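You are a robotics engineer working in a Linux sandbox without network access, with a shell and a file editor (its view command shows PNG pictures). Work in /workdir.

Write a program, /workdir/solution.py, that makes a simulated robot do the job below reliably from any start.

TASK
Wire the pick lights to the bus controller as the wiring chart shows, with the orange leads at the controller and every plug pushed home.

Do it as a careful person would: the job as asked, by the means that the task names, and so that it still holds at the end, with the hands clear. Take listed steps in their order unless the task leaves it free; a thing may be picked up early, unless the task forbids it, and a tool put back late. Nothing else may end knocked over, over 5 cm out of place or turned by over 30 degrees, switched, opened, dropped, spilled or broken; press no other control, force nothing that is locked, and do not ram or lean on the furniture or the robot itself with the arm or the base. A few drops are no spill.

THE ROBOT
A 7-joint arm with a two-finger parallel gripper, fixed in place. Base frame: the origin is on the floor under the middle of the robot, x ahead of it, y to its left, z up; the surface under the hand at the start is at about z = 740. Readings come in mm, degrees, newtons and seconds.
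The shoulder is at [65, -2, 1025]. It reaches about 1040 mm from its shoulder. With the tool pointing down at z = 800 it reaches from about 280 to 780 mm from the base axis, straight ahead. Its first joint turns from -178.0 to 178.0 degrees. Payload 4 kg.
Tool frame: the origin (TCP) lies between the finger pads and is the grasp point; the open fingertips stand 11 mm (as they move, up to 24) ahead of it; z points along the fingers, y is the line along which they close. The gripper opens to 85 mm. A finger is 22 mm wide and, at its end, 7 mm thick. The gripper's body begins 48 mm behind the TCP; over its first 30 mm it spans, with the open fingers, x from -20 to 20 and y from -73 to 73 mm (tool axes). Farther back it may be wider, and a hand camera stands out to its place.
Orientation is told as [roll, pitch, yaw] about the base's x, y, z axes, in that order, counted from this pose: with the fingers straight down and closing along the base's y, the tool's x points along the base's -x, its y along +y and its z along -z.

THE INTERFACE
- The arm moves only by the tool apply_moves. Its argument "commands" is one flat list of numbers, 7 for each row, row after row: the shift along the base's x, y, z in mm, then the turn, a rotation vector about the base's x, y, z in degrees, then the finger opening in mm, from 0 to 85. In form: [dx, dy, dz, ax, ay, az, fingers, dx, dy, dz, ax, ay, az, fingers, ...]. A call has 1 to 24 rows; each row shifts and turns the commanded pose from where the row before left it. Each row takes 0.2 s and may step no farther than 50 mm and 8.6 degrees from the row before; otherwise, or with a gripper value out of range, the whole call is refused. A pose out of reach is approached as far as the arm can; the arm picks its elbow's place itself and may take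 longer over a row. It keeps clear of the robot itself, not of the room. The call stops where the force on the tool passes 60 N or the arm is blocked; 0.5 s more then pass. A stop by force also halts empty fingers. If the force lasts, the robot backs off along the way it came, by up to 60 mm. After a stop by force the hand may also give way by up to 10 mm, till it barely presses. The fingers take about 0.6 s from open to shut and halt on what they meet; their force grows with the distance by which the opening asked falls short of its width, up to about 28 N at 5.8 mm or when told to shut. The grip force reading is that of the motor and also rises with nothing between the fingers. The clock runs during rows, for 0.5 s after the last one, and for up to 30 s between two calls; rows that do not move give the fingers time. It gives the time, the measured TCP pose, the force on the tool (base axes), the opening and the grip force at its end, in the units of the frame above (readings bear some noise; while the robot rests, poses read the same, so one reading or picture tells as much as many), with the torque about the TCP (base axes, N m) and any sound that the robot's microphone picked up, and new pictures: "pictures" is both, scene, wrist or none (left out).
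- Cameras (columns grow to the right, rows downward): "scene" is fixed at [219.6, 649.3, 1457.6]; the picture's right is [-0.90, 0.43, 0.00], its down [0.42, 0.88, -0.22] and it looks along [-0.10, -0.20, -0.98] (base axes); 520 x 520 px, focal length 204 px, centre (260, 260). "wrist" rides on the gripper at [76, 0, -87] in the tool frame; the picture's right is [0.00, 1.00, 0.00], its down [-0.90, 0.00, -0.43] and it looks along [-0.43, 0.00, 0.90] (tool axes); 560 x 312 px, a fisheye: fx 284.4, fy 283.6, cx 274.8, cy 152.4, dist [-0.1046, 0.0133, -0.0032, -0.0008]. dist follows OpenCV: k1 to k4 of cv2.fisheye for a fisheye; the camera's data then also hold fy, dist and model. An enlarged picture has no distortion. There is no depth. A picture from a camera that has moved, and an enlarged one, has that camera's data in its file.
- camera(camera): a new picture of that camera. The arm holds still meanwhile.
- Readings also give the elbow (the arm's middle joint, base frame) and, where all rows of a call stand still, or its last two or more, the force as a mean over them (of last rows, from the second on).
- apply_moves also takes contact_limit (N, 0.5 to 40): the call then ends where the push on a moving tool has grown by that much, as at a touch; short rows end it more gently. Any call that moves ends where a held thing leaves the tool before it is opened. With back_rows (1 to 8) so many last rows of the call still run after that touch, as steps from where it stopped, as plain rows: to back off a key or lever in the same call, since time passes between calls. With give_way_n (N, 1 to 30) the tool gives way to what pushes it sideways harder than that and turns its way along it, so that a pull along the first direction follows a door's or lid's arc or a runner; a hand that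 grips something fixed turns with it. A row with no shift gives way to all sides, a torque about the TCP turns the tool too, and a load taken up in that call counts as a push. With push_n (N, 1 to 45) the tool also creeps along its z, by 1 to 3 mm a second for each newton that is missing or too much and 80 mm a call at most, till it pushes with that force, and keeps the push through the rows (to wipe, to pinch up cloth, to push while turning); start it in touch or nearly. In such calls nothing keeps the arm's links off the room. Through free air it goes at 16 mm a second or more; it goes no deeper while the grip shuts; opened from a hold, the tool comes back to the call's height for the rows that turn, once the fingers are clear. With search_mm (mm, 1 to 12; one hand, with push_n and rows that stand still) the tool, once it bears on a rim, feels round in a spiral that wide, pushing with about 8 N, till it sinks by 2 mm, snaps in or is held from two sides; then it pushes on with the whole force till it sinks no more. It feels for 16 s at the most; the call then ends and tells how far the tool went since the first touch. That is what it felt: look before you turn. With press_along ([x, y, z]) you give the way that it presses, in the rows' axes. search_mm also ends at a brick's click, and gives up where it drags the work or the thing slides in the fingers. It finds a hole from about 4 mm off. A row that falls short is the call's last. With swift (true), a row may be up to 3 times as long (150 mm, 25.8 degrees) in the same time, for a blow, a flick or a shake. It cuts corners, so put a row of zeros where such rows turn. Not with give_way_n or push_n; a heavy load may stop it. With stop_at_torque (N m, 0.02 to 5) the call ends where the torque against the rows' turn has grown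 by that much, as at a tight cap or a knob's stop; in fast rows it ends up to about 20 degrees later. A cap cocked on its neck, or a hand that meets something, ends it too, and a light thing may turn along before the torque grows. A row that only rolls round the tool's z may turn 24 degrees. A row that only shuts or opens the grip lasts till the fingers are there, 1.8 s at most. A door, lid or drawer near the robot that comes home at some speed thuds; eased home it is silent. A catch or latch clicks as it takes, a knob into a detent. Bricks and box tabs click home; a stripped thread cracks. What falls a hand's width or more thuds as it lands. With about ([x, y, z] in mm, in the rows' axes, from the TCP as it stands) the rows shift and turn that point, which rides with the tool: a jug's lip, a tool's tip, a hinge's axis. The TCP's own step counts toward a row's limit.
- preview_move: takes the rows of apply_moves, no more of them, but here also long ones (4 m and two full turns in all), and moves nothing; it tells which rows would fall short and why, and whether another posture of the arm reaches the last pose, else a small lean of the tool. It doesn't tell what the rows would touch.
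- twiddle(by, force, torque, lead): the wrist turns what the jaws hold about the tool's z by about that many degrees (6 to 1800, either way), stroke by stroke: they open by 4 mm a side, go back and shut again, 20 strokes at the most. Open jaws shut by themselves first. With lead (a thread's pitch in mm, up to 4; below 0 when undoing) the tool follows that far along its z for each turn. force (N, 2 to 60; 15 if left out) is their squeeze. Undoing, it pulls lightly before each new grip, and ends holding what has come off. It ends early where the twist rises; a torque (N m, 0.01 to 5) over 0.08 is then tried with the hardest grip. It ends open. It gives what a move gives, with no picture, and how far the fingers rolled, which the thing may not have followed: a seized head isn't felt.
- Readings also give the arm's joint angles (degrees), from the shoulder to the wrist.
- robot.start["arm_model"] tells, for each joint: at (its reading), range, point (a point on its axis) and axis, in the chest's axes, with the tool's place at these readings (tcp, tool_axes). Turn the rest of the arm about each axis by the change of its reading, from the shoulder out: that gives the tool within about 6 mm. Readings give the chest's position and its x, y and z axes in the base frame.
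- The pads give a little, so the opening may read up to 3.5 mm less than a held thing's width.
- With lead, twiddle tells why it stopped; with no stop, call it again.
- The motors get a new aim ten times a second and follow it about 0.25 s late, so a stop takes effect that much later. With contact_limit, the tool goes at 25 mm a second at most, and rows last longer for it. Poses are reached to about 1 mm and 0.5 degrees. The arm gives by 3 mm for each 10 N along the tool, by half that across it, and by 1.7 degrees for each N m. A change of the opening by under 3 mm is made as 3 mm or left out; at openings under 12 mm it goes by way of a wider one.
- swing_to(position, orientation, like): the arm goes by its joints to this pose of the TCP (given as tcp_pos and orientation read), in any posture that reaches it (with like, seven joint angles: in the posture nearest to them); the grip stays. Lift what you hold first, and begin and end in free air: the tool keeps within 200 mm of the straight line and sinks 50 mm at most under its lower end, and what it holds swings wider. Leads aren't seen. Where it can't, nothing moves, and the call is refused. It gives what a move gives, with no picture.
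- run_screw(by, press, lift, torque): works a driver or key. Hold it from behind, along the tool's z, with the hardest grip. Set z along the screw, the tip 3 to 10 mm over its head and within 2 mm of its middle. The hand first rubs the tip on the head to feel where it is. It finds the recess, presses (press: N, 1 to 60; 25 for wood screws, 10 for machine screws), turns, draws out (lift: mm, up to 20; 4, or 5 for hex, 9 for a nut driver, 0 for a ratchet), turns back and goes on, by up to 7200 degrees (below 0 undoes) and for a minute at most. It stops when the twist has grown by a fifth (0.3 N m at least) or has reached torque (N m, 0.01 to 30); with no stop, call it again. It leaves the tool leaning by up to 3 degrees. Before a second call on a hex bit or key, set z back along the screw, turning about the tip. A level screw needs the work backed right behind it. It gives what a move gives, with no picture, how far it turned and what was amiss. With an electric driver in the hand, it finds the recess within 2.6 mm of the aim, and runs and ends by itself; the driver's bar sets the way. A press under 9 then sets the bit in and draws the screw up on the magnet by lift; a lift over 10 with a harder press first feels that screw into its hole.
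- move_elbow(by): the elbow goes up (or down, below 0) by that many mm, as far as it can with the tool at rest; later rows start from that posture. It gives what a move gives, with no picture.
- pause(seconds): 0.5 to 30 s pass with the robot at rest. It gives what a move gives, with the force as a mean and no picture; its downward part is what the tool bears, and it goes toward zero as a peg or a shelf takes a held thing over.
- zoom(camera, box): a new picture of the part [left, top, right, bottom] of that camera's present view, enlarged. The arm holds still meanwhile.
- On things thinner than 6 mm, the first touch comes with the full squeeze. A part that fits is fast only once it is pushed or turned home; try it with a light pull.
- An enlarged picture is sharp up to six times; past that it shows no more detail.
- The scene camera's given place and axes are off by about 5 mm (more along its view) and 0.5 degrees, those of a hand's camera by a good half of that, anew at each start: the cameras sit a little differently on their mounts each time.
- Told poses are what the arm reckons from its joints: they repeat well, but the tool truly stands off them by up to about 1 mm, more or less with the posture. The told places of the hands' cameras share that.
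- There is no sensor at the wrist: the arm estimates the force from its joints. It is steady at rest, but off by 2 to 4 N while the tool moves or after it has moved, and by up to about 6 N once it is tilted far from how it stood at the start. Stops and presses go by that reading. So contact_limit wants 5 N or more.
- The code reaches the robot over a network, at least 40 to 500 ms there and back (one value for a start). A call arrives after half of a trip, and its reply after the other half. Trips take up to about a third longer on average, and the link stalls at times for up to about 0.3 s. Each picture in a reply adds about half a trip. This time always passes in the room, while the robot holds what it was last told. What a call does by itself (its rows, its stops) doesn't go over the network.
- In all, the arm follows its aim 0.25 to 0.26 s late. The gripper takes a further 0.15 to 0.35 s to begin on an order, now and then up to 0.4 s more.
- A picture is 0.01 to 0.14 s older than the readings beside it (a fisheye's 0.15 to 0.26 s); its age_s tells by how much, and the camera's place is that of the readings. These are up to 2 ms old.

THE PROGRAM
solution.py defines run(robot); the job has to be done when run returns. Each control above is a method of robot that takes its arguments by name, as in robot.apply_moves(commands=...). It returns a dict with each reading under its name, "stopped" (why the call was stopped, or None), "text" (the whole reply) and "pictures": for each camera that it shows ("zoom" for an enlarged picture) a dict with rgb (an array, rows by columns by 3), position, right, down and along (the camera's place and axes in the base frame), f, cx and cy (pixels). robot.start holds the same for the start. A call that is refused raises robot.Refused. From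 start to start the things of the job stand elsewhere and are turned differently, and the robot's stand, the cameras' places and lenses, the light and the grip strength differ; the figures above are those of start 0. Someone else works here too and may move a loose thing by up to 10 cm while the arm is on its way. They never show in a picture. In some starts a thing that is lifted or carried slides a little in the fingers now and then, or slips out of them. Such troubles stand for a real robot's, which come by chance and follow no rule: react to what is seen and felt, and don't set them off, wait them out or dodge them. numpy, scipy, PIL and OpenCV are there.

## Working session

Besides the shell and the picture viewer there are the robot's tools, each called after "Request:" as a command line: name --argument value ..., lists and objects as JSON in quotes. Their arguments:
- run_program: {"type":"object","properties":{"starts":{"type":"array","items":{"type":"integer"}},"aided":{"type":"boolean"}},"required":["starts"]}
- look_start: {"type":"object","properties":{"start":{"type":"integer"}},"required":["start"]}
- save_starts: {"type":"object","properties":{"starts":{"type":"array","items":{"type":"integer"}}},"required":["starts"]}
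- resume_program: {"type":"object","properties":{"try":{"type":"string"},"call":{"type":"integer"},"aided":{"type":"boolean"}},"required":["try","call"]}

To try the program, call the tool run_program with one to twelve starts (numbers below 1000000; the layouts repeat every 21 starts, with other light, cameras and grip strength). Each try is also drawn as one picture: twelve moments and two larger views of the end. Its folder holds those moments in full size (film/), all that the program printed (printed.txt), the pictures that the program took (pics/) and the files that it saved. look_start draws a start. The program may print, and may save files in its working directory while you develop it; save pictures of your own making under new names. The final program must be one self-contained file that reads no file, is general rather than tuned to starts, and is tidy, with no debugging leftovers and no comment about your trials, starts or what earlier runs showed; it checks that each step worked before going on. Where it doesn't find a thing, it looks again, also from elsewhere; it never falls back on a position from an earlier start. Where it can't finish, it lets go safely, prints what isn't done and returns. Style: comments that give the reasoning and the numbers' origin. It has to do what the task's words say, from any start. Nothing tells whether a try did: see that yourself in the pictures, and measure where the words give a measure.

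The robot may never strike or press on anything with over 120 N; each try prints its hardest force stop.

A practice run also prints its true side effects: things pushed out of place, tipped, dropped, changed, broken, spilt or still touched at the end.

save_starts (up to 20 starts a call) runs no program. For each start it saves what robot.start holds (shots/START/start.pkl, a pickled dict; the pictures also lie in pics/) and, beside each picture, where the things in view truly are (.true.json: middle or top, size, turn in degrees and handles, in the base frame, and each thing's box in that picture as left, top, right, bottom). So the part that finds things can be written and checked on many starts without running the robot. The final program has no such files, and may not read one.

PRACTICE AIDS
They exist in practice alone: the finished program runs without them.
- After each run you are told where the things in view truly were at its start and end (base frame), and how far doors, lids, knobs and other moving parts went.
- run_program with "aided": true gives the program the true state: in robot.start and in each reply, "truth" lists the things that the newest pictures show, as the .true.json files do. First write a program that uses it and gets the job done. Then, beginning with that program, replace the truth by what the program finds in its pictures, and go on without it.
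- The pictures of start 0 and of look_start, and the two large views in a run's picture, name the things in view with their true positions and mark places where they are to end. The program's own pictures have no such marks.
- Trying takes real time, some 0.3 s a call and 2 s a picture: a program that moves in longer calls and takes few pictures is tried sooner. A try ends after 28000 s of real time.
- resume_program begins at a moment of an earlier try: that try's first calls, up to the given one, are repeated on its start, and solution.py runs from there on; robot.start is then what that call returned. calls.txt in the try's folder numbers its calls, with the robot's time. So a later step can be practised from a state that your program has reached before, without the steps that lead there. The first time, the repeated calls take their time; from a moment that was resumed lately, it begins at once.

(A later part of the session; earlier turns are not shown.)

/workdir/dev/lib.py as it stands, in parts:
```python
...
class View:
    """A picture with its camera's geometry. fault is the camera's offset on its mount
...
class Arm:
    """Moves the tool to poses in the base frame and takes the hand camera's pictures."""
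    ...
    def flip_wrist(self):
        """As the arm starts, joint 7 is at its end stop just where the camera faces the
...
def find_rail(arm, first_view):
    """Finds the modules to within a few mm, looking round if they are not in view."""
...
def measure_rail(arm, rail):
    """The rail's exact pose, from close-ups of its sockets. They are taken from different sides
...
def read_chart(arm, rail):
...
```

```bash
cd /workdir && cat dev/spy.py; cat dev/build.sh; ls runs | tail -20; head -30 runs/021_start25/calls.txt | cut -c1-260; head -30 runs/021_start25/dev.txt | cut -c1-240
```

```text
_real_run = run


def run(robot):
    import pickle, time, os, traceback
    out = open('dev.txt', 'w')
    def log(*a): print(*a, file=out, flush=True)
    R = []
    def P(p): 
        r = R[0]; return '(%d,%d,%.0f|%d)' % (*r.place(p.centre), wrap(p.yaw - r.yaw))
    class Spy:
        def __init__(s): s.start = robot.start; s.Refused = robot.Refused; s.n = 0
        def __getattr__(s, name):
            def call(**k):
                s.n += 1
                try: r = getattr(robot, name)(**k)
                except robot.Refused as e:
                    log('   #%d %s REFUSED %s' % (s.n, name, e)); raise
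                if name in ('apply_moves', 'move_elbow', 'swing_to') and R:
                    heard = [l for l in r['text'].split('\n') if 'heard' in l]
                    log('   #%d t%.0f %s' % (s.n, r['time'], name[:5]), '%.1f %.1f %.1f' % tuple(R[0].place(r['tcp_pos'])), 'F %.0f %.0f %.0f' % tuple(np.array(r['force']) @ np.array([R[0].ahead, R[0].left, UP]).T), 'w', r['gripper_width'], r['finger_force'], 'J', ' '.join('%d' % j for j in r['joint angles']), 'STOP ' + r['stopped'] if r['stopped'] else '', *heard)
                elif name == 'zoom':
                    log('   #%d zoom' % s.n); pickle.dump(r['pictures']['zoom'], open('z%03d.pkl' % s.n, 'wb')) if False else None
                return r
            return call
    G = globals()
    def wrap_fn(owner, name, fmt):
        f = owner[name] if isinstance(owner, dict) else getattr(owner, name)
        def g(*a, **k):
            t = time.process_time()
            try: r = f(*a, **k)
            except (Mishap, Trouble) as e:
                if not hasattr(e, 'said'): e.said = 1; log('MISHAP in', name, e); EV.append(str(e)[:28])
                raise
            s = fmt(r, *a, **k)
            if s is not None: log(name, s, '[%.1fs]' % (time.process_time() - t) if time.process_time() - t > 0.5 else '')
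            return r
        if isinstance(owner, dict): owner[name] = g
        else: setattr(owner, name, g)
    EV = []
    def on_rail(r, arm, _):
        R.append(r); pickle.dump((r.origin, r.yaw, arm.gain, arm.fault), open('cal.pkl', 'wb')); return '%s %.1f %s' % (r.origin.round(1), r.yaw, arm.fault.round(1))
    wrap_fn(G, 'measure_rail', on_rail)
    wrap_fn(G, 'find_plugs', lambda r, top, c: '  ' + c + ' ' + ' '.join(P(p) + '%.2f' % s for p, s in r) if r else None)
    wrap_fn(G, 'rank_pairings', lambda r, tops, ends, n, e: '  ' + ' '.join('%s-%s' % tuple(P(ends[k]) if k < len(ends) else '?' for k in p) for p in r[0][1]) + ' margin %.1f' % (r[1][0] - r[0][0] if len(r) > 1 else 99))
    wrap_fn(G, 'locate', lambda r, v, g, e: '  %s %.2f roll %.0f pitch %.0f' % (P(r[0]), r[1], np.degrees(np.arcsin(r[0].axes[2, 1])), np.degrees(np.arcsin(r[0].axes[2, 0]))))
    wrap_fn(G, 'plan_shift', lambda r, ch, a, p, o, an, t: (EV.append('shift') or '%s ' % P(p) + ('%s -> %s open %d' % (*(R[0].place(x[0] + 24 * x[1][:, 2]).round().astype(int)[:2] for x in r[:2]), r[2]) if r else 'NONE')))
    wrap_fn(Job, 'look_round', lambda r, j, p, m: EV.append('round') or '%s mate %s len %d room %s' % (P(p), P(m) if m else None, 6 * len(r.cable), [round(float(r.room(p.points([x, 0, 0]), p.yaw, 28, True))) for x in (0, -7)]))
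    wrap_fn(Job, 'survey', lambda r, j, *a: ((EV.append('missing') or 'MISSING ') if len(j.loose) + len(j.seated) < 12 else '') + ' '.join(map(P, j.loose)))
    wrap_fn(Job, 'next_step', lambda r, j, *a: '==== %s -> %d' % (P(r[0]), r[1]))
    wrap_fn(Job, 'find_again', lambda r, j, p: '%s strays %d' % (P(r[1]), strays(r[0].view, r[1], -23, 19, 17)))
    wrap_fn(Job, 'measure_hold', lambda r, j: '%s pitch %.1f' % (j.held.centre.round(1), np.degrees(np.arcsin(-j.held.axes[2, 0]))))
    wrap_fn(Job, 'gaps', lambda r, j, s: {k: v if v is None else round(float(v), 1) for k, v in r.items()})
    wrap_fn(Job, 'press', lambda r, *a: (None if r or a[0].held is None else EV.append('nosnap')) or r)
    wrap_fn(Job, 'push_from_behind', lambda r, j, s, g: EV.append('push%d' % s) or '%d %.1f' % (s, g))
    for n in ('pick', 'carry', 'insert', 'plug_in', 'shift_lead', 'wire'):
        wrap_fn(Job, n, lambda r, *a, **k: None)
    if 'dev_hook' in G: G['dev_hook'](log)
    _real_run(Spy())
    EV.extend('pop' for l in open('dev.txt') if 'pop' in l)
    import collections; print(dict(collections.Counter(EV)))
#!/bin/bash
# usage: build.sh [tail files...]; lib.py = all modules, solution.py = modules + tail
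cd /workdir; cat src/[0-9]*.py > dev/lib.py; cat dev/lib.py "$@" > solution.py; python3 -m py_compile solution.py
016_start27
016_start29
016_start33
016_start4
016_start9
018_start29
019_start29
020_start29
021_start21
021_start25
021_start28
021_start29
021_start30
021_start31
021_start32
021_start34
021_start35
021_start36
021_start37
021_start38
1 4.3 s swing_to
2 11.2 s swing_to
3 15.3 s swing_to
4 17.2 s apply_moves
5 17.4 s camera
6 19.9 s apply_moves
7 20.1 s zoom
8 22.0 s apply_moves
9 22.2 s zoom
10 24.9 s apply_moves
11 25.1 s zoom
12 27.2 s apply_moves
13 27.4 s zoom
14 30.2 s apply_moves
15 30.4 s zoom
16 33.2 s apply_moves
17 33.4 s zoom
18 36.1 s apply_moves
19 36.3 s zoom
20 38.2 s apply_moves
21 38.4 s zoom
22 43.1 s apply_moves
23 43.3 s zoom
24 45.6 s apply_moves
25 45.9 s zoom
26 48.3 s apply_moves
27 48.5 s zoom
28 50.9 s apply_moves
29 51.1 s zoom
30 55.0 s apply_moves
   #7 zoom
   #9 zoom
   #11 zoom
   #13 zoom
   #15 zoom
   #17 zoom
   #19 zoom
   #21 zoom
measure_rail [519.  477.7 776.1] 45.0 [-1.8 -0.8  0.9  0.1 -0.1  0.1] [1.9s]
   #22 t43 apply -84.1 1.2 376.2 F -1 3 -4 w 85.1 0.1 J 83 7 40 111 -29 10 -153 
   #23 zoom
   #24 t46 apply -87.1 29.9 367.4 F -1 2 -3 w 85.1 0.1 J 90 9 45 107 -14 17 -171 
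   #25 zoom
find_plugs   orange (-33,310,8|-5)0.82 (-30,376,8|-4)0.81 (-93,250,8|13)0.80 (-108,315,8|18)0.42 
find_plugs   teal (-64,50,8|10)0.88 
   #26 t48 apply -114.2 -0.5 299.4 F -1 -0 0 w 85.1 0.0 J 68 32 41 69 -22 80 -165 
   #27 zoom
find_plugs   orange (-33,310,8|-5)0.80 (-93,250,8|12)0.79 
find_plugs   teal (-204,64,8|-17)0.98 (-185,127,8|-18)0.97 (-67,-220,8|14)0.93 (-81,-156,8|13)0.89 (-52,-14,8|9)0.88 (-64,50,8|9)0.87 (-153,-267,8|2)0.22 
   #28 t51 apply -113.5 -269.5 299.3 F -0 -1 0 w 85.1 0.0 J 34 42 38 51 -27 89 -140 
   #29 zoom
find_plugs   teal (-162,-338,8|-9)0.99 (-152,-274,8|-6)0.99 (-66,-220,8|12)0.91 (-81,-155,8|13)0.86 (-52,-14,8|9)0.79 
survey (-93,250,8|13) (-33,310,8|-5) (-30,376,8|-4) (-108,315,8|18) (-152,-274,8|-6) (-204,64,8|-17) (-162,-338,8|-9) (-185,127,8|-18) (-66,-220,8|12) (-52,-14,8|9) (-64,50,8|10) (-81,-155,8|13) [0.5s]
rank_pairings   (-93,250,8|13)-(-108,315,8|18) (-33,310,8|-5)-(-30,376,8|-4) margin 18.6 
rank_pairings   (-152,-274,8|-6)-(-162,-338,8|-9) (-204,64,8|-17)-(-185,127,8|-18) (-66,-220,8|12)-(-81,-155,8|13) (-52,-14,8|9)-(-64,50,8|10) margin 41.1 [0.7s]
next_step ==== (-52,-14,8|9) -> 7 [1.1s]
   #30 t55 apply 0.1 -14.2 178.0 F -0 -1 -1 w 85.1 0.0 J 58 53 37 51 -31 77 -164 
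   #31 zoom
find_plugs   teal (-53,-14,8|9)0.99 (-64,50,8|9)0.99 
find_again (-53,-14,8|9) strays 0 
```

```bash
cd /workdir && cat > dev/x2.py <<'EOF'


def run(robot):
    out = open('dev.txt', 'w')
    class Spy:
        def __init__(s): s.start = robot.start; s.Refused = robot.Refused; s.n = 0
        def __getattr__(s, name):
            def call(**k):
                s.n += 1
                try: r = getattr(robot, name)(**k)
                except robot.Refused as e:
                    print('#%d %s REFUSED %s' % (s.n, name, e), file=out, flush=True); raise
                if 'joint angles' in r and name != 'zoom' and name != 'camera':
                    print('#%d %s' % (s.n, name), np.round(r['tcp_pos']), np.round(r['orientation']), np.round(r['joint angles']).astype(int), 'like', np.round(k['like']) if 'like' in k else '', file=out, flush=True)
                    if name == 'swing_to': print('    ', r['text'][:300].replace('\n', ' | '), file=out, flush=True)
                return r
            return call
    print(robot.start['joint angles'], robot.start['tcp_pos'], robot.start['arm_model']['range'], file=out)
    arm = Arm(Spy())
    first_view = View(arm.lens, gain=arm.gain)
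    arm.flip_wrist()
    rail = find_rail(arm, first_view)
EOF
dev/build.sh dev/x2.py
```

```text
(no output)
```

Request:
run_program --starts '[25,4]'

```text
start 25: the program ran to its end; ended at 18 s after 5 calls; force stops 0; side effects: none; picture: runs/023_start25/film.png
truly, at the start (base frame, mm): orange lead middle [180.0, 616.0, 745.0]; orange plug middle [232.0, 724.0, 748.0], turned -48.0 degrees; orange plug middle [276.0, 675.0, 748.0], turned -48.0 degrees; teal lead middle [215.0, 355.0, 744.0]; teal plug middle [299.0, 437.0, 748.0], turned -62.0 degrees; teal plug middle [330.0, 379.0, 748.0], turned -62.0 degrees; teal lead middle [534.0, 82.0, 744.0]; teal plug middle [605.0, 176.0, 748.0], turned -51.0 degrees; teal plug middle [643.0, 124.0, 748.0], turned -55.0 degrees; teal lead middle [540.0, 197.0, 744.0]; teal plug middle [572.0, 310.0, 748.0], turned -32.0 degrees; teal plug middle [628.0, 275.0, 748.0], turned -32.0 degrees; teal lead middle [401.0, 357.0, 744.0]; teal plug middle [439.0, 468.0, 748.0], turned -35.0 degrees; teal plug middle [492.0, 430.0, 748.0], turned -35.0 degrees; orange lead middle [190.0, 511.0, 744.0]
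truly, at the end (base frame, mm): orange lead middle [180.0, 616.0, 745.0]; orange plug middle [232.0, 724.0, 748.0], turned -48.0 degrees; orange plug middle [276.0, 675.0, 748.0], turned -48.0 degrees; teal lead middle [215.0, 355.0, 744.0]; teal plug middle [299.0, 437.0, 748.0], turned -62.0 degrees; teal plug middle [330.0, 379.0, 748.0], turned -62.0 degrees; teal lead middle [534.0, 82.0, 744.0]; teal plug middle [605.0, 176.0, 748.0], turned -51.0 degrees; teal plug middle [643.0, 124.0, 748.0], turned -55.0 degrees; teal lead middle [540.0, 197.0, 744.0]; teal plug middle [572.0, 310.0, 748.0], turned -32.0 degrees; teal plug middle [628.0, 275.0, 748.0], turned -32.0 degrees; teal lead middle [401.0, 357.0, 744.0]; teal plug middle [439.0, 468.0, 748.0], turned -35.0 degrees; teal plug middle [492.0, 430.0, 748.0], turned -35.0 degrees; orange lead middle [190.0, 511.0, 744.0]

start 4: the program ran to its end; ended at 19 s after 7 calls; force stops 0; side effects: none; picture: runs/023_start4/film.png
truly, at the start (base frame, mm): orange lead middle [180.0, 616.0, 745.0]; orange plug middle [232.0, 724.0, 748.0], turned -48.0 degrees; orange plug middle [276.0, 675.0, 748.0], turned -48.0 degrees; teal lead middle [215.0, 355.0, 744.0]; teal plug middle [299.0, 437.0, 748.0], turned -62.0 degrees; teal plug middle [330.0, 379.0, 748.0], turned -62.0 degrees; teal lead middle [534.0, 82.0, 744.0]; teal plug middle [605.0, 176.0, 748.0], turned -51.0 degrees; teal plug middle [643.0, 124.0, 748.0], turned -55.0 degrees; teal lead middle [540.0, 197.0, 744.0]; teal plug middle [572.0, 310.0, 748.0], turned -32.0 degrees; teal plug middle [628.0, 275.0, 748.0], turned -32.0 degrees; teal lead middle [401.0, 357.0, 744.0]; teal plug middle [439.0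, 468.0, 748.0], turned -35.0 degrees; teal plug middle [492.0, 430.0, 748.0], turned -35.0 degrees; orange lead middle [190.0, 511.0, 744.0]
truly, at the end (base frame, mm): orange lead middle [180.0, 616.0, 745.0]; orange plug middle [232.0, 724.0, 748.0], turned -48.0 degrees; orange plug middle [276.0, 675.0, 748.0], turned -48.0 degrees; teal lead middle [215.0, 355.0, 744.0]; teal plug middle [299.0, 437.0, 748.0], turned -62.0 degrees; teal plug middle [330.0, 379.0, 748.0], turned -62.0 degrees; teal lead middle [534.0, 82.0, 744.0]; teal plug middle [605.0, 176.0, 748.0], turned -51.0 degrees; teal plug middle [643.0, 124.0, 748.0], turned -55.0 degrees; teal lead middle [540.0, 197.0, 744.0]; teal plug middle [572.0, 310.0, 748.0], turned -32.0 degrees; teal plug middle [628.0, 275.0, 748.0], turned -32.0 degrees; teal lead middle [401.0, 357.0, 744.0]; teal plug middle [439.0, 468.0, 748.0], turned -35.0 degrees; teal plug middle [492.0, 430.0, 748.0], turned -35.0 degrees; orange lead middle [190.0, 511.0, 744.0]
```

```bash
cd /workdir && cat runs/023_start25/dev.txt; echo; cat runs/023_start4/dev.txt
```

```text
[76.7, 18.2, 1.4, 81.8, -0.4, 80.0, 104.7] [167.0, 428.3, 1060.4] [[-175.0, 175.0], [-126.0, 126.0], [-175.0, 175.0], [2.0, 145.0], [-175.0, 175.0], [-117.0, 117.0], [-175.0, 175.0]]
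#1 swing_to [ 405.  413. 1135.] [ 54. -12. -32.] [ 55   0   5 115   1  10 104] like [ 50.   0.   0. 115.   0.  10. 105.]
     time: 4.4 | tcp_pos: [405.0, 413.2, 1135.1] | orientation: [53.8, -11.9, -31.5] | force: [-2.4, -0.8, -4.1] | torque: [0.65, -0.72, 0.03] | gripper_width: 85.1 | finger_force: 0.0 | joint angles: [55.1, -0.1, 5.0, 114.9, 0.9, 10.5, 103.6] | elbow: [64.1, -2.9, 1445.8] | chest position: [0.1, -0.1, 1024.8] | chest axes:
#2 swing_to [ 446.  400. 1167.] [-60. -19. 121.] [  52    0    2  115 -114   -8   -1] like [  50.    0.    0.  115. -115.   -8.    0.]
     time: 11.2 | tcp_pos: [446.0, 400.5, 1167.0] | orientation: [-60.2, -18.8, 121.3] | force: [-2.5, 1.9, -3.6] | torque: [0.53, -0.59, -0.13] | gripper_width: 85.1 | finger_force: 0.0 | joint angles: [51.9, -0.1, 1.9, 115.2, -113.7, -8.0, -1.4] | elbow: [64.1, -4.1, 1445.9] | chest position: [0.1, -0.1, 1024.8] | chest a
#3 swing_to [ 330.  449. 1013.] [-17. -26.  80.] [  16   31  -73  105 -117  -53  -39] like [  15.   32.  -75.  105. -115.  -55.  -40.]
     time: 15.3 | tcp_pos: [329.8, 449.1, 1013.4] | orientation: [-17.4, -26.5, 79.8] | force: [-1.6, 0.0, -3.1] | torque: [0.49, -0.6, -0.09] | gripper_width: 85.1 | finger_force: 0.0 | joint angles: [15.5, 30.6, -72.8, 105.1, -116.7, -53.1, -38.8] | elbow: [263.9, 45.7, 1390.0] | chest position: [0.1, -0.1, 1024.8] | ches
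#4 apply_moves [ 442.  409. 1023.] [ -0. -25.  42.] [   6   35  -70   92 -128  -58  -45] like 

[82.6, 7.3, -0.3, 90.9, 0.1, 81.8, 97.1] [103.9, 361.8, 1087.6] [[-175.0, 175.0], [-126.0, 126.0], [-175.0, 175.0], [2.0, 145.0], [-175.0, 175.0], [-117.0, 117.0], [-175.0, 175.0]]
#1 swing_to [ 405.  413. 1135.] [ 55.  -6. -36.] [ 61   0  11 115   0  10  97] like [ 50.   0.   0. 115.   0.  10.  97.]
     time: 4.4 | tcp_pos: [404.7, 413.2, 1135.2] | orientation: [54.7, -5.8, -35.8] | force: [0.9, 1.2, -0.2] | torque: [-0.04, -0.12, 0.12] | gripper_width: 85.3 | finger_force: 0.0 | joint angles: [61.0, -0.3, 11.0, 115.3, -0.1, 10.1, 97.3] | elbow: [63.9, -3.9, 1446.0] | chest position: [0.0, -0.1, 1024.8] | chest axes: 
#2 swing_to [ 446.  401. 1168.] [-60. -19. 121.] [  58    0    8  115 -116   -8    1] like [  50.    0.    0.  115. -115.   -8.    0.]
     time: 11.0 | tcp_pos: [445.6, 401.0, 1167.6] | orientation: [-60.0, -18.9, 121.3] | force: [0.2, 1.6, 2.0] | torque: [-0.11, 0.01, 0.07] | gripper_width: 85.3 | finger_force: 0.0 | joint angles: [58.1, -0.3, 8.0, 115.1, -116.3, -8.1, 1.2] | elbow: [63.9, -3.9, 1446.0] | chest position: [0.0, -0.1, 1024.8] | chest axes:
#3 swing_to [ 330.  450. 1014.] [-18. -27.  80.] [  15   31  -73  105 -116  -53  -39] like [  15.   32.  -75.  105. -115.  -55.  -40.]
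     time: 15.3 | tcp_pos: [329.6, 449.7, 1013.9] | orientation: [-17.7, -26.7, 80.0] | force: [0.8, 1.0, 0.3] | torque: [-0.04, -0.17, 0.06] | gripper_width: 85.3 | finger_force: 0.1 | joint angles: [15.4, 30.7, -73.3, 105.2, -116.1, -53.4, -39.3] | elbow: [265.0, 45.9, 1390.2] | chest position: [0.0, -0.1, 1024.8] | chest
#4 apply_moves [ 482.  383. 1023.] [  0. -25.  57.] [  -4   43  -78   89 -129  -60  -22] like 
#6 apply_moves [ 444.  396. 1024.] [  0. -25.  46.] [   2   36  -73   93 -129  -57  -39] like 
```

```bash
cd /workdir && cat >> dev/x2.py <<'EOF'
    rail = measure_rail(arm, rail)
    read_chart(arm, rail)
EOF
dev/build.sh dev/x2.py
```

```text
(no output)
```

Request:
run_program --starts '[25]'

```text
start 25: the program ran to its end; ended at 44 s after 24 calls; force stops 0; side effects: none; picture: runs/024_start25/film.png
truly, at the start (base frame, mm): orange lead middle [180.0, 616.0, 745.0]; orange plug middle [232.0, 724.0, 748.0], turned -48.0 degrees; orange plug middle [276.0, 675.0, 748.0], turned -48.0 degrees; teal lead middle [215.0, 355.0, 744.0]; teal plug middle [299.0, 437.0, 748.0], turned -62.0 degrees; teal plug middle [330.0, 379.0, 748.0], turned -62.0 degrees; teal lead middle [534.0, 82.0, 744.0]; teal plug middle [605.0, 176.0, 748.0], turned -51.0 degrees; teal plug middle [643.0, 124.0, 748.0], turned -55.0 degrees; teal lead middle [540.0, 197.0, 744.0]; teal plug middle [572.0, 310.0, 748.0], turned -32.0 degrees; teal plug middle [628.0, 275.0, 748.0], turned -32.0 degrees; teal lead middle [401.0, 357.0, 744.0]; teal plug middle [439.0, 468.0, 748.0], turned -35.0 degrees; teal plug middle [492.0, 430.0, 748.0], turned -35.0 degrees; orange lead middle [190.0, 511.0, 744.0]
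truly, at the end (base frame, mm): orange lead middle [180.0, 616.0, 745.0]; orange plug middle [232.0, 724.0, 748.0], turned -48.0 degrees; orange plug middle [276.0, 675.0, 748.0], turned -48.0 degrees; teal lead middle [215.0, 355.0, 744.0]; teal plug middle [299.0, 437.0, 748.0], turned -62.0 degrees; teal plug middle [330.0, 379.0, 748.0], turned -62.0 degrees; teal lead middle [534.0, 82.0, 744.0]; teal plug middle [605.0, 176.0, 748.0], turned -51.0 degrees; teal plug middle [643.0, 124.0, 748.0], turned -55.0 degrees; teal lead middle [540.0, 197.0, 744.0]; teal plug middle [572.0, 310.0, 748.0], turned -32.0 degrees; teal plug middle [628.0, 275.0, 748.0], turned -32.0 degrees; teal lead middle [401.0, 357.0, 744.0]; teal plug middle [439.0, 468.0, 748.0], turned -35.0 degrees; teal plug middle [492.0, 430.0, 748.0], turned -35.0 degrees; orange lead middle [190.0, 511.0, 744.0]
```

```bash
cd /workdir && grep -v '^    ' runs/024_start25/dev.txt; for r in runs/021_start*; do echo $r $(grep -m1 ' J ' $r/dev.txt | sed 's/.* J /J /') $(grep -m1 measure_rail $r/dev.txt); done
```

```text
[76.7, 18.2, 1.4, 81.8, -0.4, 80.0, 104.7] [167.0, 428.3, 1060.4] [[-175.0, 175.0], [-126.0, 126.0], [-175.0, 175.0], [2.0, 145.0], [-175.0, 175.0], [-117.0, 117.0], [-175.0, 175.0]]
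#1 swing_to [ 405.  413. 1135.] [ 54. -12. -32.] [ 55   0   5 115   1  10 104] like [ 50.   0.   0. 115.   0.  10. 105.]
#2 swing_to [ 446.  400. 1167.] [-60. -19. 121.] [  52    0    2  115 -114   -8   -1] like [  50.    0.    0.  115. -115.   -8.    0.]
#3 swing_to [ 330.  449. 1013.] [-17. -26.  80.] [  16   31  -73  105 -117  -53  -39] like [  15.   32.  -75.  105. -115.  -55.  -40.]
#4 apply_moves [ 442.  409. 1023.] [ -0. -25.  42.] [   6   35  -70   92 -128  -58  -45] like 
#6 apply_moves [293. 607. 834.] [  0. -20.  45.] [  48   57  -50   80 -113  -56  -71] like 
#8 apply_moves [324. 589. 834.] [ -0. -20.  75.] [  35   61  -60   83 -114  -51  -34] like 
#10 apply_moves [417. 497. 835.] [  0. -20.  15.] [  38   53  -44   85 -117  -56  -89] like 
#12 apply_moves [446. 476. 853.] [ 0.  0. 46.] [  28   65  -63   62 -126  -80  -35] like 
#14 apply_moves [494. 384. 848.] [ -0. -40.  46.] [  3  52 -57 118 -59 -37 -98] like 
#16 apply_moves [538. 378. 833.] [  0. -20.  75.] [  -2   66  -71   86 -117  -54   -1] like 
#18 apply_moves [630. 286. 834.] [ -0. -20.  15.] [   2   56  -51   85 -114  -50  -59] like 
#20 apply_moves [648. 255. 835.] [  0. -20.  46.] [ -11   62  -63   82 -117  -51  -16] like 
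#22 move_elbow [648. 255. 834.] [  0. -20.  45.] [ -13   68  -72   82 -108  -58  -20] like 
#23 apply_moves [ 459.  418. 1116.] [ -0. -54.  45.] [-13  32 -89 109 -93 -42 -73] like 
runs/021_start21 J -6 60 -72 104 -98 -54 -52 measure_rail [378.1 547.6 776. ] 45.0 [ 0.6 2.4 2.9 -0.1 0.1 0.1] [2.1s]
runs/021_start25 J 83 7 40 111 -29 10 -153 measure_rail [519. 477.7 776.1] 45.0 [-1.8 -0.8 0.9 0.1 -0.1 0.1] [1.9s]
runs/021_start28 J -12 66 -71 84 -107 -57 -24 measure_rail [519.4 477.6 776.1] 45.0 [-0.8 -0. 0.3 0. -0.1 -0.2] [2.0s]
runs/021_start29 J -9 65 -71 87 -105 -57 -30 measure_rail [485.4 512.5 776.1] 44.9 [ 0.3 -2.2 0.5 0.1 -0. -0.2] [1.9s]
runs/021_start30 J -12 62 -73 101 -100 -55 -43 measure_rail [411.8 513.9 775.9] 45.1 [ 0.1 1.7 -4.5 -0.1 0. 0. ] [1.8s]
runs/021_start31 J -31 34 -102 116 -93 -40 -68 measure_rail [519.8 406.4 776.1] 45.0 [-1.6 -0.9 2.5 0.1 -0.1 0. ] [1.7s]
runs/021_start32 J -61 67 -70 80 -111 -57 -12 measure_rail [704.7 -29.3 776.3] 0.0 [ 0.1 -1.4 -0.2 0.1 0.1 0.2] [1.9s]
runs/021_start34 J -56 65 -77 99 -98 -59 -41 measure_rail [654.5 119.8 776. ] -0.0 [-3.1 -1. -4.6 0.1 -0.1 0.1] [1.7s]
runs/021_start35 J -10 68 -70 77 -110 -58 -16 measure_rail [519.9 477.6 776.1] 45.0 [ 1.5 -1.5 -2.3 0.1 0.1 -0.1] [1.6s]
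runs/021_start36 J -14 64 -74 97 -102 -56 -35 measure_rail [448.4 477.2 776.2] 44.9 [ 0.2 -2. -1.9 0.1 -0. -0. ] [1.8s]
runs/021_start37 J -12 67 -71 81 -108 -57 -19 measure_rail [519.9 477. 776.1] 45.0 [ 0.7 -2.6 3.7 0.1 0.1 0.1] [1.7s]
runs/021_start38 J -48 40 -90 103 -128 -26 -11 measure_rail [660.8 264.9 776.1] 45.1 [-1.2 1. -1.5 -0. -0. 0.1] [1.6s]
```

```bash
cd /workdir && python3 - <<'EOF'
import glob,re
import numpy as np
for d in sorted(glob.glob('runs/016_start*')+glob.glob('runs/021_start*')):
    L=open(d+'/dev.txt').read().split('\n')
    rows=[]
    for l in L:
        m=re.match(r'\s+#(\d+) t(\d+) (\w+) (\S+) (\S+) (\S+) .* J (\S+) (\S+) (\S+) (\S+) (\S+) (\S+) (\S+)',l)
        if m: rows.append([int(m[1])]+[float(m[i]) for i in range(4,14)]+[m[3]=='apply'])
    a=np.array(rows)
    first=a[a[:,-1]==1][0]
    k=a[:,9].argmax(); k2=a[:,5].argmin()
    print(d[5:], 'first',first[4:11].astype(int), '| maxJ6 #%d'%a[k,0],a[k,1:4].astype(int),a[k,4:11].astype(int),'| minJ2 #%d'%a[k2,0],a[k2,1:4].astype(int),int(a[k2,5]))
EOF
```

```text
016_start11 first [-69  30 -91 111 -96 -34 -67] | maxJ6 #23 [-84   0 377] [-69  30 -91 111 -96 -34 -67] | minJ2 #259 [-187  206  303] 28
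016_start18 first [ -3  29 -85 108 -91 -44 -79] | maxJ6 #23 [-84   0 375] [ -3  29 -85 108 -91 -44 -79] | minJ2 #221 [-203   17  302] 25
016_start21 first [ 13  27 -85 110 -91 -58 -92] | maxJ6 #385 [-144 -294   27] [  -2   50  -45  110 -115  -33  -43] | minJ2 #113 [-224   26  303] 23
016_start22 first [ -3  33 -89 108 -90 -49 -78] | maxJ6 #180 [-183   -5   27] [  27   48  -40  110 -113  -34  -74] | minJ2 #314 [-224  113  303] 25
016_start23 first [-12  24 -80 109 -98 -31 -71] | maxJ6 #22 [-84   0 375] [-12  24 -80 109 -98 -31 -71] | minJ2 #22 [-84   0 375] 24
016_start24 first [ -23   31 -100  116  -92  -43  -77] | maxJ6 #38 [-39 148  31] [  29   59  -50   95 -106  -37  -45] | minJ2 #202 [-230   23  303] 18
016_start26 first [-13  31 -88 109 -92 -41 -73] | maxJ6 #23 [-83   0 376] [-13  31 -88 109 -92 -41 -73] | minJ2 #110 [-227   92  304] 23
016_start27 first [-12  31 -88 109 -91 -41 -74] | maxJ6 #23 [-84   0 375] [-12  31 -88 109 -91 -41 -74] | minJ2 #198 [-243   45  302] 23
016_start29 first [ -3  30 -86 108 -91 -46 -79] | maxJ6 #286 [-169 -201   27] [  -9   60  -56   99 -122  -44    8] | minJ2 #25 [-84   0 376] 30
016_start33 first [ -3  30 -85 108 -91 -45 -79] | maxJ6 #180 [-134   10   28] [  30   51  -39  100 -119  -39  -66] | minJ2 #246 [-243   -7  303] 21
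016_start4 first [-13  31 -88 109 -92 -40 -73] | maxJ6 #25 [-84   0 375] [-13  31 -88 109 -92 -40 -73] | minJ2 #349 [-243  119  302] 22
016_start9 first [  0  26 -91 113 -92 -52 -88] | maxJ6 #157 [-90 -52  96] [  11   46  -54  111 -109  -29  -41] | minJ2 #173 [-195   26  303] 25
021_start21 first [ 13  27 -86 110 -91 -58 -92] | maxJ6 #267 [-144 -294   28] [  -4   53  -50  109 -110  -37  -46] | minJ2 #189 [-228   24  303] 22
021_start25 first [  83    7   40  111  -29   10 -153] | maxJ6 #53 [-114  260  298] [  96   66  113   50  -86  117 -175] | minJ2 #22 [-84   1 376] 7
021_start28 first [-13  31 -88 109 -93 -40 -72] | maxJ6 #313 [-189 -122   27] [   1   51  -48  110 -108  -38  -65] | minJ2 #333 [-243   59  303] 24
021_start29 first [ -3  31 -86 108 -91 -47 -79] | maxJ6 #140 [ -89 -128   28] [  12   56  -42   91 -126  -40  -28] | minJ2 #164 [-201   24  303] 26
021_start30 first [  0  27 -92 113 -91 -52 -88] | maxJ6 #209 [-124  -64  134] [  5  36 -52 123 -91 -16 -61] | minJ2 #26 [-84   0 376] 22
021_start31 first [ -31   34 -102  116  -93  -40  -68] | maxJ6 #238 [-189  108   27] [  19   48  -47  120 -105  -30  -49] | minJ2 #25 [-84   0 374] 34
021_start32 first [-70  28 -90 111 -97 -32 -66] | maxJ6 #23 [-85   0 376] [-70  28 -90 111 -97 -32 -66] | minJ2 #23 [-85   0 376] 28
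021_start34 first [-44  29 -97 115 -90 -59 -90] | maxJ6 #95 [-184 -194   28] [ -49   50  -53  122 -100  -34  -52] | minJ2 #291 [-220   84  303] 24
021_start35 first [-13  29 -85 109 -94 -37 -72] | maxJ6 #23 [-83   0 375] [-13  29 -85 109 -94 -37 -72] | minJ2 #23 [-83   0 375] 29
021_start36 first [-12  28 -97 115 -92 -47 -82] | maxJ6 #90 [-192 -215   27] [  -2   45  -41  118 -107  -30  -73] | minJ2 #282 [-244  177  304] 27
021_start37 first [-12  30 -86 109 -93 -39 -73] | maxJ6 #186 [-161  -93   28] [   6   51  -43  106 -116  -35  -46] | minJ2 #210 [-231   24  304] 23
021_start38 first [ -48   40  -90  103 -128  -26  -11] | maxJ6 #23 [-83   0 376] [ -48   40  -90  103 -128  -26  -11] | minJ2 #132 [-229  196  150] 31
```

```bash
cd /workdir && cat dev/x1.py; grep -n -v '^   #' runs/021_start25/dev.txt | grep -E 'next_step|MISHAP|plan_shift|look_round|find_again|survey' | sed -n '28,70p' | cut -c1-200; cat src/72_space.py
```

```text
def setup(robot, run_name, start):
    import pickle
    now = robot.start
    robot.start = pickle.load(open('/workdir/shots/%d/start.pkl' % start, 'rb'))
    arm = Arm(robot); arm.note(now); arm.opening = 28.0
    o, y, arm.gain, arm.fault = pickle.load(open('/workdir/runs/%s/cal.pkl' % run_name, 'rb'))
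    rail = Rail(o, y)
    job = Job(arm, rail, [(1,4,'orange'),(3,0,'orange'),(5,8,'teal'),(7,2,'teal'),(9,10,'teal'),(11,6,'teal')])
    job.seated = dict(job.colours)
    note = arm.note
    def loud(r):
        note(r)
        if LOUD[0] or 'heard' in r['text']:
            print('  t%.0f' % r['time'], rail.place(arm.position).round(1), 'F', (arm.force @ np.array([rail.ahead, rail.left, UP]).T).round(), 'w', arm.width, r['stopped'] and 'STOP', [l for l in r['text'].splitlines() if 'heard' in l])
        return r
    arm.note = loud
    return arm, rail, job
LOUD = [0]
def truth(arm, rail, socket=None):
    out = []
    for t in arm.reply['truth']:
        if 'plug' in t['name']:
            a, l, h = rail.place(t['centre']); s = int(np.argmin([abs(socket_left(k) - l) for k in range(12)]))
            if socket in (None, s): out.append('%d:(%.1f,%.1f,%.0f) yaw %.0f tilt %d' % (s, -16 - a, l - socket_left(s), h, wrap(t['yaw'] + 90 - rail.yaw), t['tilt'] - 90))
    return '; '.join(out)
354:survey (-114,316,8|63) (-30,375,8|7) (-26,309,8|14) 
356:next_step ==== (-114,316,8|63) -> 1 
360:find_again (-114,317,8|63) strays 0 
383:survey (-40,357,8|35) (-14,304,8|40) 
385:next_step ==== (-14,304,8|40) -> 3 
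389:find_again (-13,304,8|40) strays 0 
396:look_round (-13,304,8|40) mate (-40,357,8|35) len 360 room [26, 26] [0.8s]
397:plan_shift (-13,304,8|40) [-166  213] -> [-201  207] open 15 
400:MISHAP in shift_lead the arm did not reach the place
404:survey (-40,357,8|35) (-13,305,8|41) 
406:next_step ==== (-13,305,8|41) -> 3 
410:find_again (-13,304,8|40) strays 0 
417:look_round (-13,304,8|40) mate (-40,357,8|35) len 360 room [26, 26] [0.8s]
418:plan_shift (-13,304,8|40) NONE 
419:MISHAP in plug_in there is no room to take the plug
423:survey (-40,357,8|35) (-14,304,8|40) 
425:next_step ==== (-14,304,8|40) -> 3 
429:find_again (-13,305,8|40) strays 0 
436:look_round (-13,305,8|40) mate (-40,357,8|35) len 360 room [26, 26] [0.8s]
437:plan_shift (-13,305,8|40) NONE 
438:MISHAP in plug_in there is no room to take the plug
442:survey (-40,358,8|35) (-14,305,8|40) 
444:next_step ==== (-14,305,8|40) -> 3 
448:find_again (-14,304,8|40) strays 0 
455:look_round (-14,304,8|40) mate (-40,358,8|35) len 360 room [26, 27] [0.8s]
456:plan_shift (-14,304,8|40) NONE 
457:MISHAP in plug_in there is no room to take the plug
461:survey (-40,357,8|35) (-14,304,8|40) 
463:next_step ==== (-14,304,8|40) -> 3 
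467:find_again (-14,304,8|40) strays 0 
474:look_round (-14,304,8|40) mate (-40,357,8|35) len 360 room [26, 26] [0.8s]
475:plan_shift (-14,304,8|40) NONE 
476:MISHAP in plug_in there is no room to take the plug
480:survey (-39,357,8|35) (-12,304,8|40) 
482:next_step ==== (-12,304,8|40) -> 3 
486:find_again (-14,304,8|40) strays 0 
493:look_round (-14,304,8|40) mate (-39,357,8|35) len 360 room [25, 25] [0.8s]
494:plan_shift (-14,304,8|40) NONE 
495:MISHAP in plug_in there is no room to take the plug
499:survey (-40,357,8|35) (-14,305,8|40) 
501:next_step ==== (-14,305,8|40) -> 3 
505:find_again (-14,304,8|40) strays 0 
512:look_round (-14,304,8|40) mate (-40,357,8|35) len 360 room [26, 27] [0.8s]


class Surroundings:
    """A loose plug's cable and the other leads round it, in space. Pictures from three sides
    are drawn onto one level after another, at 1 cell to the mm: only at its true height does a
    cable come to lie at the same place in all of them."""

    SIZE, LEVELS, LEVEL_PITCH = 560, 14, 3.0

    def __init__(self, views, rail, middle, plug, mate, others):
        self.views, self.rail = views, rail
        self.axes = np.array([-rail.left, -rail.ahead, self.LEVEL_PITCH * UP])
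        self.corner = np.r_[middle[:2], rail.bench + CABLE_RADIUS]
        self.corner -= self.SIZE / 2 * self.axes[:2].sum(0)
        inks = [np.maximum(*(view.tint(colour) for colour in LEAD_COLOURS)) for view in views]
        self.seen = self.draw([np.zeros_like(ink) for ink in inks]).min(0) < 0.5

        cost, path = (np.inf, None) if mate is None else trace(self, plug, [mate])[0]
        if cost > 45:           # without its other end, only the first stretch is sure
            path = list(follow_cable(self, plug, 80))[-1][1][0]
        self.cable = self.point(path)

        foreign = [ink * (1 - self.own_outline(view, plug)) for view, ink in zip(views, inks)]
        solid = (self.draw(inks).min(0) > 0.45) & ((self.draw(foreign) > 0.45).sum(0) > 1) & self.seen
        # A cable on the bench seems to reach up to 9 mm, which is below the fourth level.
        self.clearance = {}
        for raised, lowest in ((False, 0), (True, 3)):
            taken = cv2.morphologyEx(np.uint8(solid[lowest:].any(0)), cv2.MORPH_OPEN, np.ones((2, 2)))
            for other in others:
                corners = self.cells(other.points(SIGNS * [TIP[0], *BODY[1:]]))[:, :2]
                cv2.fillConvexPoly(taken, cv2.convexHull(np.int32(np.rint(corners))), 1)
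            self.clearance[raised] = cv2.distanceTransform(1 - taken, cv2.DIST_L2, 3)

    def cells(self, points):
        return (np.asarray(points) - self.corner) @ np.linalg.inv(self.axes)

    def point(self, cell):
        return self.corner + np.asarray(cell) @ self.axes

    def draw(self, images):
        """Each view's image on each level; 1 where the view does not reach."""
        square = np.float32([[0, 0], [1, 0], [1, 1], [0, 1]]) * self.SIZE
        drawn = np.zeros((len(images), self.LEVELS, self.SIZE, self.SIZE), np.float32)
        for k, level in np.ndindex(drawn.shape[:2]):
            pixels = self.views[k].pixels(self.point(np.c_[square, np.full(4, level)]))
            drawn[k, level] = cv2.warpPerspective(
                images[k], cv2.getPerspectiveTransform(np.float32(pixels), square),
                (self.SIZE, self.SIZE), borderValue=1)
        return drawn

    def cable_ink(self, colour):
        """How likely a cable of this colour is in each cell. Other leads may hide it."""
        inks = [np.max([view.tint(c) * (1 if c == colour else UNSEEN_INK) for c in LEAD_COLOURS], 0)
                for view in self.views]
        ink = self.draw([cv2.GaussianBlur(ink, (0, 0), 1.2) / 0.85 for ink in inks]).min(0)
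        return np.where(self.seen, np.minimum(ink, 1), UNSEEN_INK)

    def own_outline(self, view, plug):
        """A picture that is 1 on the plug and its cable, and for 2.5 mm round them."""
        scale = view.focal[0] / np.linalg.norm(plug.centre - view.origin)
        own = np.zeros(view.rgb.shape[:2], np.uint8)
        body = np.int32(np.rint(plug.outline(view, "body")[1]))
        cv2.fillConvexPoly(own, body, 1)
        cv2.polylines(own, [body], True, 1, int(round(5 * scale)))
        cv2.polylines(own, [np.int32(np.rint(view.pixels(self.cable)))], False, 1,
                      int(round((2 * CABLE_RADIUS + 5) * scale)))
        return own

    def room(self, point, yaw, opening, raised=False):
        """How far other leads stay from fingers that stand round a point, and from the space
        between them. With raised, cables that lie flat on the bench do not count."""
        half = opening / 2 + FINGER_THICKNESS
        footprint = plane_grid(point, heading(yaw), heading(yaw + 90),
                               np.linspace(-FINGER_HALF_WIDTH - 4, FINGER_HALF_WIDTH, 9),
                               np.linspace(-half, half, 13))
        return lookup(self.clearance[raised], self.cells(footprint)[..., :2]).min()
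```

```bash
cd /workdir && cat dev/replay.py; cat dev/mos.py; sed -n 383,420p runs/021_start25/dev.txt | cut -c1-170; ls runs/021_start25/pics | sed -n '1,6p'
```

```text
import sys; sys.path.insert(0,'/workdir/dev')
from mos import *
LINKS=[(1,4,'orange'),(3,0,'orange'),(5,8,'teal'),(7,2,'teal'),(9,10,'teal'),(11,6,'teal')]
COL={s:c for *e,c in LINKS for s in e}
def surveys(d):
    """(zoom calls, seated) for each survey; (call, seated) for each close look"""
    seated={}; z=[]; out=[]; close=[]; sock=None
    for l in open('/workdir/runs/%s/dev.txt'%d):
        m=re.match(r'   #(\d+) zoom',l)
        if m: z.append(int(m.group(1)))
        elif l.startswith('survey'): out.append((z,dict(seated))); z=[]
        elif l.startswith('next_step'): sock=int(re.search(r'-> (\d+)',l).group(1))
        elif l.startswith('press True'): seated[sock]=COL[sock]
        elif l.startswith(('find_again','MISHAP in find_again')): close.append((z[-1],dict(seated))); z=[]
        elif l.startswith(('measure_rail','locate','measure_hold','gaps','MISHAP')): z=[]
    return out,close
def P(rail,p): return '(%d,%d|%d)'%(*rail.place(p.centre)[:2],wrap(p.yaw-rail.yaw))
if __name__=='__main__':
  for d in sys.argv[1:]:
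    rail,g,f=cal(d); V=views(d); S,C=surveys(d); last=None; rep=0
    for z,seated in S:
        rep=rep+1 if seated==last else 0; last=seated
        if rep>2: continue
        found={c:[] for c in LEAD_COLOURS}
        for n in z:
            top=TopView(V[n],rail,seated)
            for c in found:
                found[c]=distinct(found[c]+[(p,s*unit(top.view.origin-p.centre)[2]**2) for p,s in find_plugs(top,c)])
        for c in found:
            want=sum(COL[s]==c and s not in seated for s in range(12)); F=found[c]
            bad=[P(rail,p)+'%.2f'%s for p,s in F[:want] if s<0.45]; extra=[P(rail,p)+'%.2f'%s for p,s in F[want:]]
            if len(F)<want or bad or extra: print(d[9:],z,c,'want',want,'got',len(F),'weak',*bad,'extra',*extra)
import sys,glob,os,re; sys.path.insert(0,'/workdir/dev')
from lib import *
import pickle, base, draw
def cal(d):
    o,y,g,f=pickle.load(open('/workdir/runs/'+d+'/cal.pkl','rb')); return Rail(o,y),g,f
def views(d):
    """call number -> View"""
    rail,g,f=cal(d); D='/workdir/runs/'+d
    calls=[int(l.split()[0]) for l in open(D+'/calls.txt') if l.split()[-1]=='zoom']
    class L(dict):
        def __getitem__(s,n): return View(base.load(dict.__getitem__(s,n)),f,g)
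    return L(zip(calls,sorted(glob.glob(D+'/pics/*_zoom.png'),key=lambda p:int(os.path.basename(p).split('_')[0]))))
def flat(rail,v,lefts,aheads=(-40,340),k=1.0):
    grid=plane_grid(rail.point(0,0,8),-rail.left,-rail.ahead,np.arange(*lefts,k),np.arange(*aheads,k))
    return np.clip(v.sample(v.rgb,grid)*255,0,255).astype(np.uint8)
if __name__=='__main__':
    # mos.py scale ncols run:call,call ...
    k=float(sys.argv[1]); n=int(sys.argv[2]); ims=[]
    for a in sys.argv[3:]:
        d,cs=a.split(':'); V=views(d)
        for c in map(int,cs.split(',')):
            c=min(x for x in V if x>=c)
            im=cv2.resize(np.ascontiguousarray(V[c].picture['rgb'][::-1,::-1]),None,fx=k,fy=k,interpolation=cv2.INTER_AREA); cv2.putText(im,'%s #%d'%(d[9:],c),(3,im.shape[0]-5),0,0.5,(255,0,0),1); ims.append(im)
    draw.save('a.png',ims,n)
survey (-40,357,8|35) (-14,304,8|40) 
rank_pairings   (-40,357,8|35)-(-14,304,8|40) margin 99.0 
next_step ==== (-14,304,8|40) -> 3 
   #265 t420 apply -69.5 271.2 227.0 F -3 -1 -0 w 27.7 0.0 J 96 70 104 52 -83 105 -175 
   #266 zoom
find_plugs   orange (-13,304,8|40)0.91 (-39,357,8|34)0.91 
find_again (-13,304,8|40) strays 0 
   #267 t422 apply -69.4 271.2 227.9 F -1 -1 -0 w 27.7 0.1 J 96 72 107 52 -86 106 -175 
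   #268 zoom
   #269 t424 apply -174.0 152.1 303.3 F -1 -0 -1 w 27.7 0.1 J 107 75 135 98 -84 112 -139 
   #270 zoom
   #271 t426 apply -174.0 197.3 303.6 F -1 -0 -0 w 27.7 0.1 J 108 79 139 94 -89 117 -147 
   #272 zoom
look_round (-13,304,8|40) mate (-40,357,8|35) len 360 room [26, 26] [0.8s]
plan_shift (-13,304,8|40) [-166  213] -> [-201  207] open 15 
   #273 t428 apply -170.9 204.0 240.6 F -1 -0 -1 w 14.9 0.0 J 108 81 130 88 -86 115 -175 
   #274 t429 apply -171.7 202.3 238.7 F -0 0 -0 w 14.9 0.0 J 106 82 131 88 -87 117 -175 
MISHAP in shift_lead the arm did not reach the place
   #275 t431 apply -119.5 263.5 294.2 F -1 -2 -0 w 14.9 0.1 J 98 68 116 54 -87 117 -175 
   #276 zoom
find_plugs   orange (-40,357,8|35)0.82 (-13,305,8|41)0.81 
survey (-40,357,8|35) (-13,305,8|41) 
rank_pairings   (-40,357,8|35)-(-13,305,8|41) margin 99.0 
next_step ==== (-13,305,8|41) -> 3 
   #277 t433 apply -67.3 272.4 220.8 F -1 -0 -1 w 14.9 0.0 J 97 71 103 53 -82 103 -175 
   #278 zoom
find_plugs   orange (-39,357,8|34)0.92 (-13,304,8|40)0.91 
find_again (-13,304,8|40) strays 0 
   #279 t434 apply -67.4 272.0 222.4 F -1 -1 -1 w 14.9 0.0 J 96 73 108 53 -87 106 -175 
   #280 zoom
   #281 t436 apply -127.5 204.2 267.6 F -1 1 -0 w 14.9 0.1 J 108 70 116 82 -80 101 -154 
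   #282 zoom
   #283 t439 apply -143.8 272.5 280.5 F -2 1 -1 w 14.9 0.0 J 108 80 134 79 -95 116 -163 
   #284 zoom
look_round (-13,304,8|40) mate (-40,357,8|35) len 360 room [26, 26] [0.8s]
plan_shift (-13,304,8|40) NONE 
MISHAP in plug_in there is no room to take the plug
   #285 t442 apply -117.2 270.8 296.5 F -1 -1 -0 w 14.9 0.0 J 98 68 117 52 -88 117 -175 
000_scene.json
000_scene.png
000_wrist.json
000_wrist.png
007_wrist.json
007_wrist.png
```

```bash
cd /workdir && python3 dev/mos.py 0.6 3 021_start25:280,282,284
```

```text
(no output)
```

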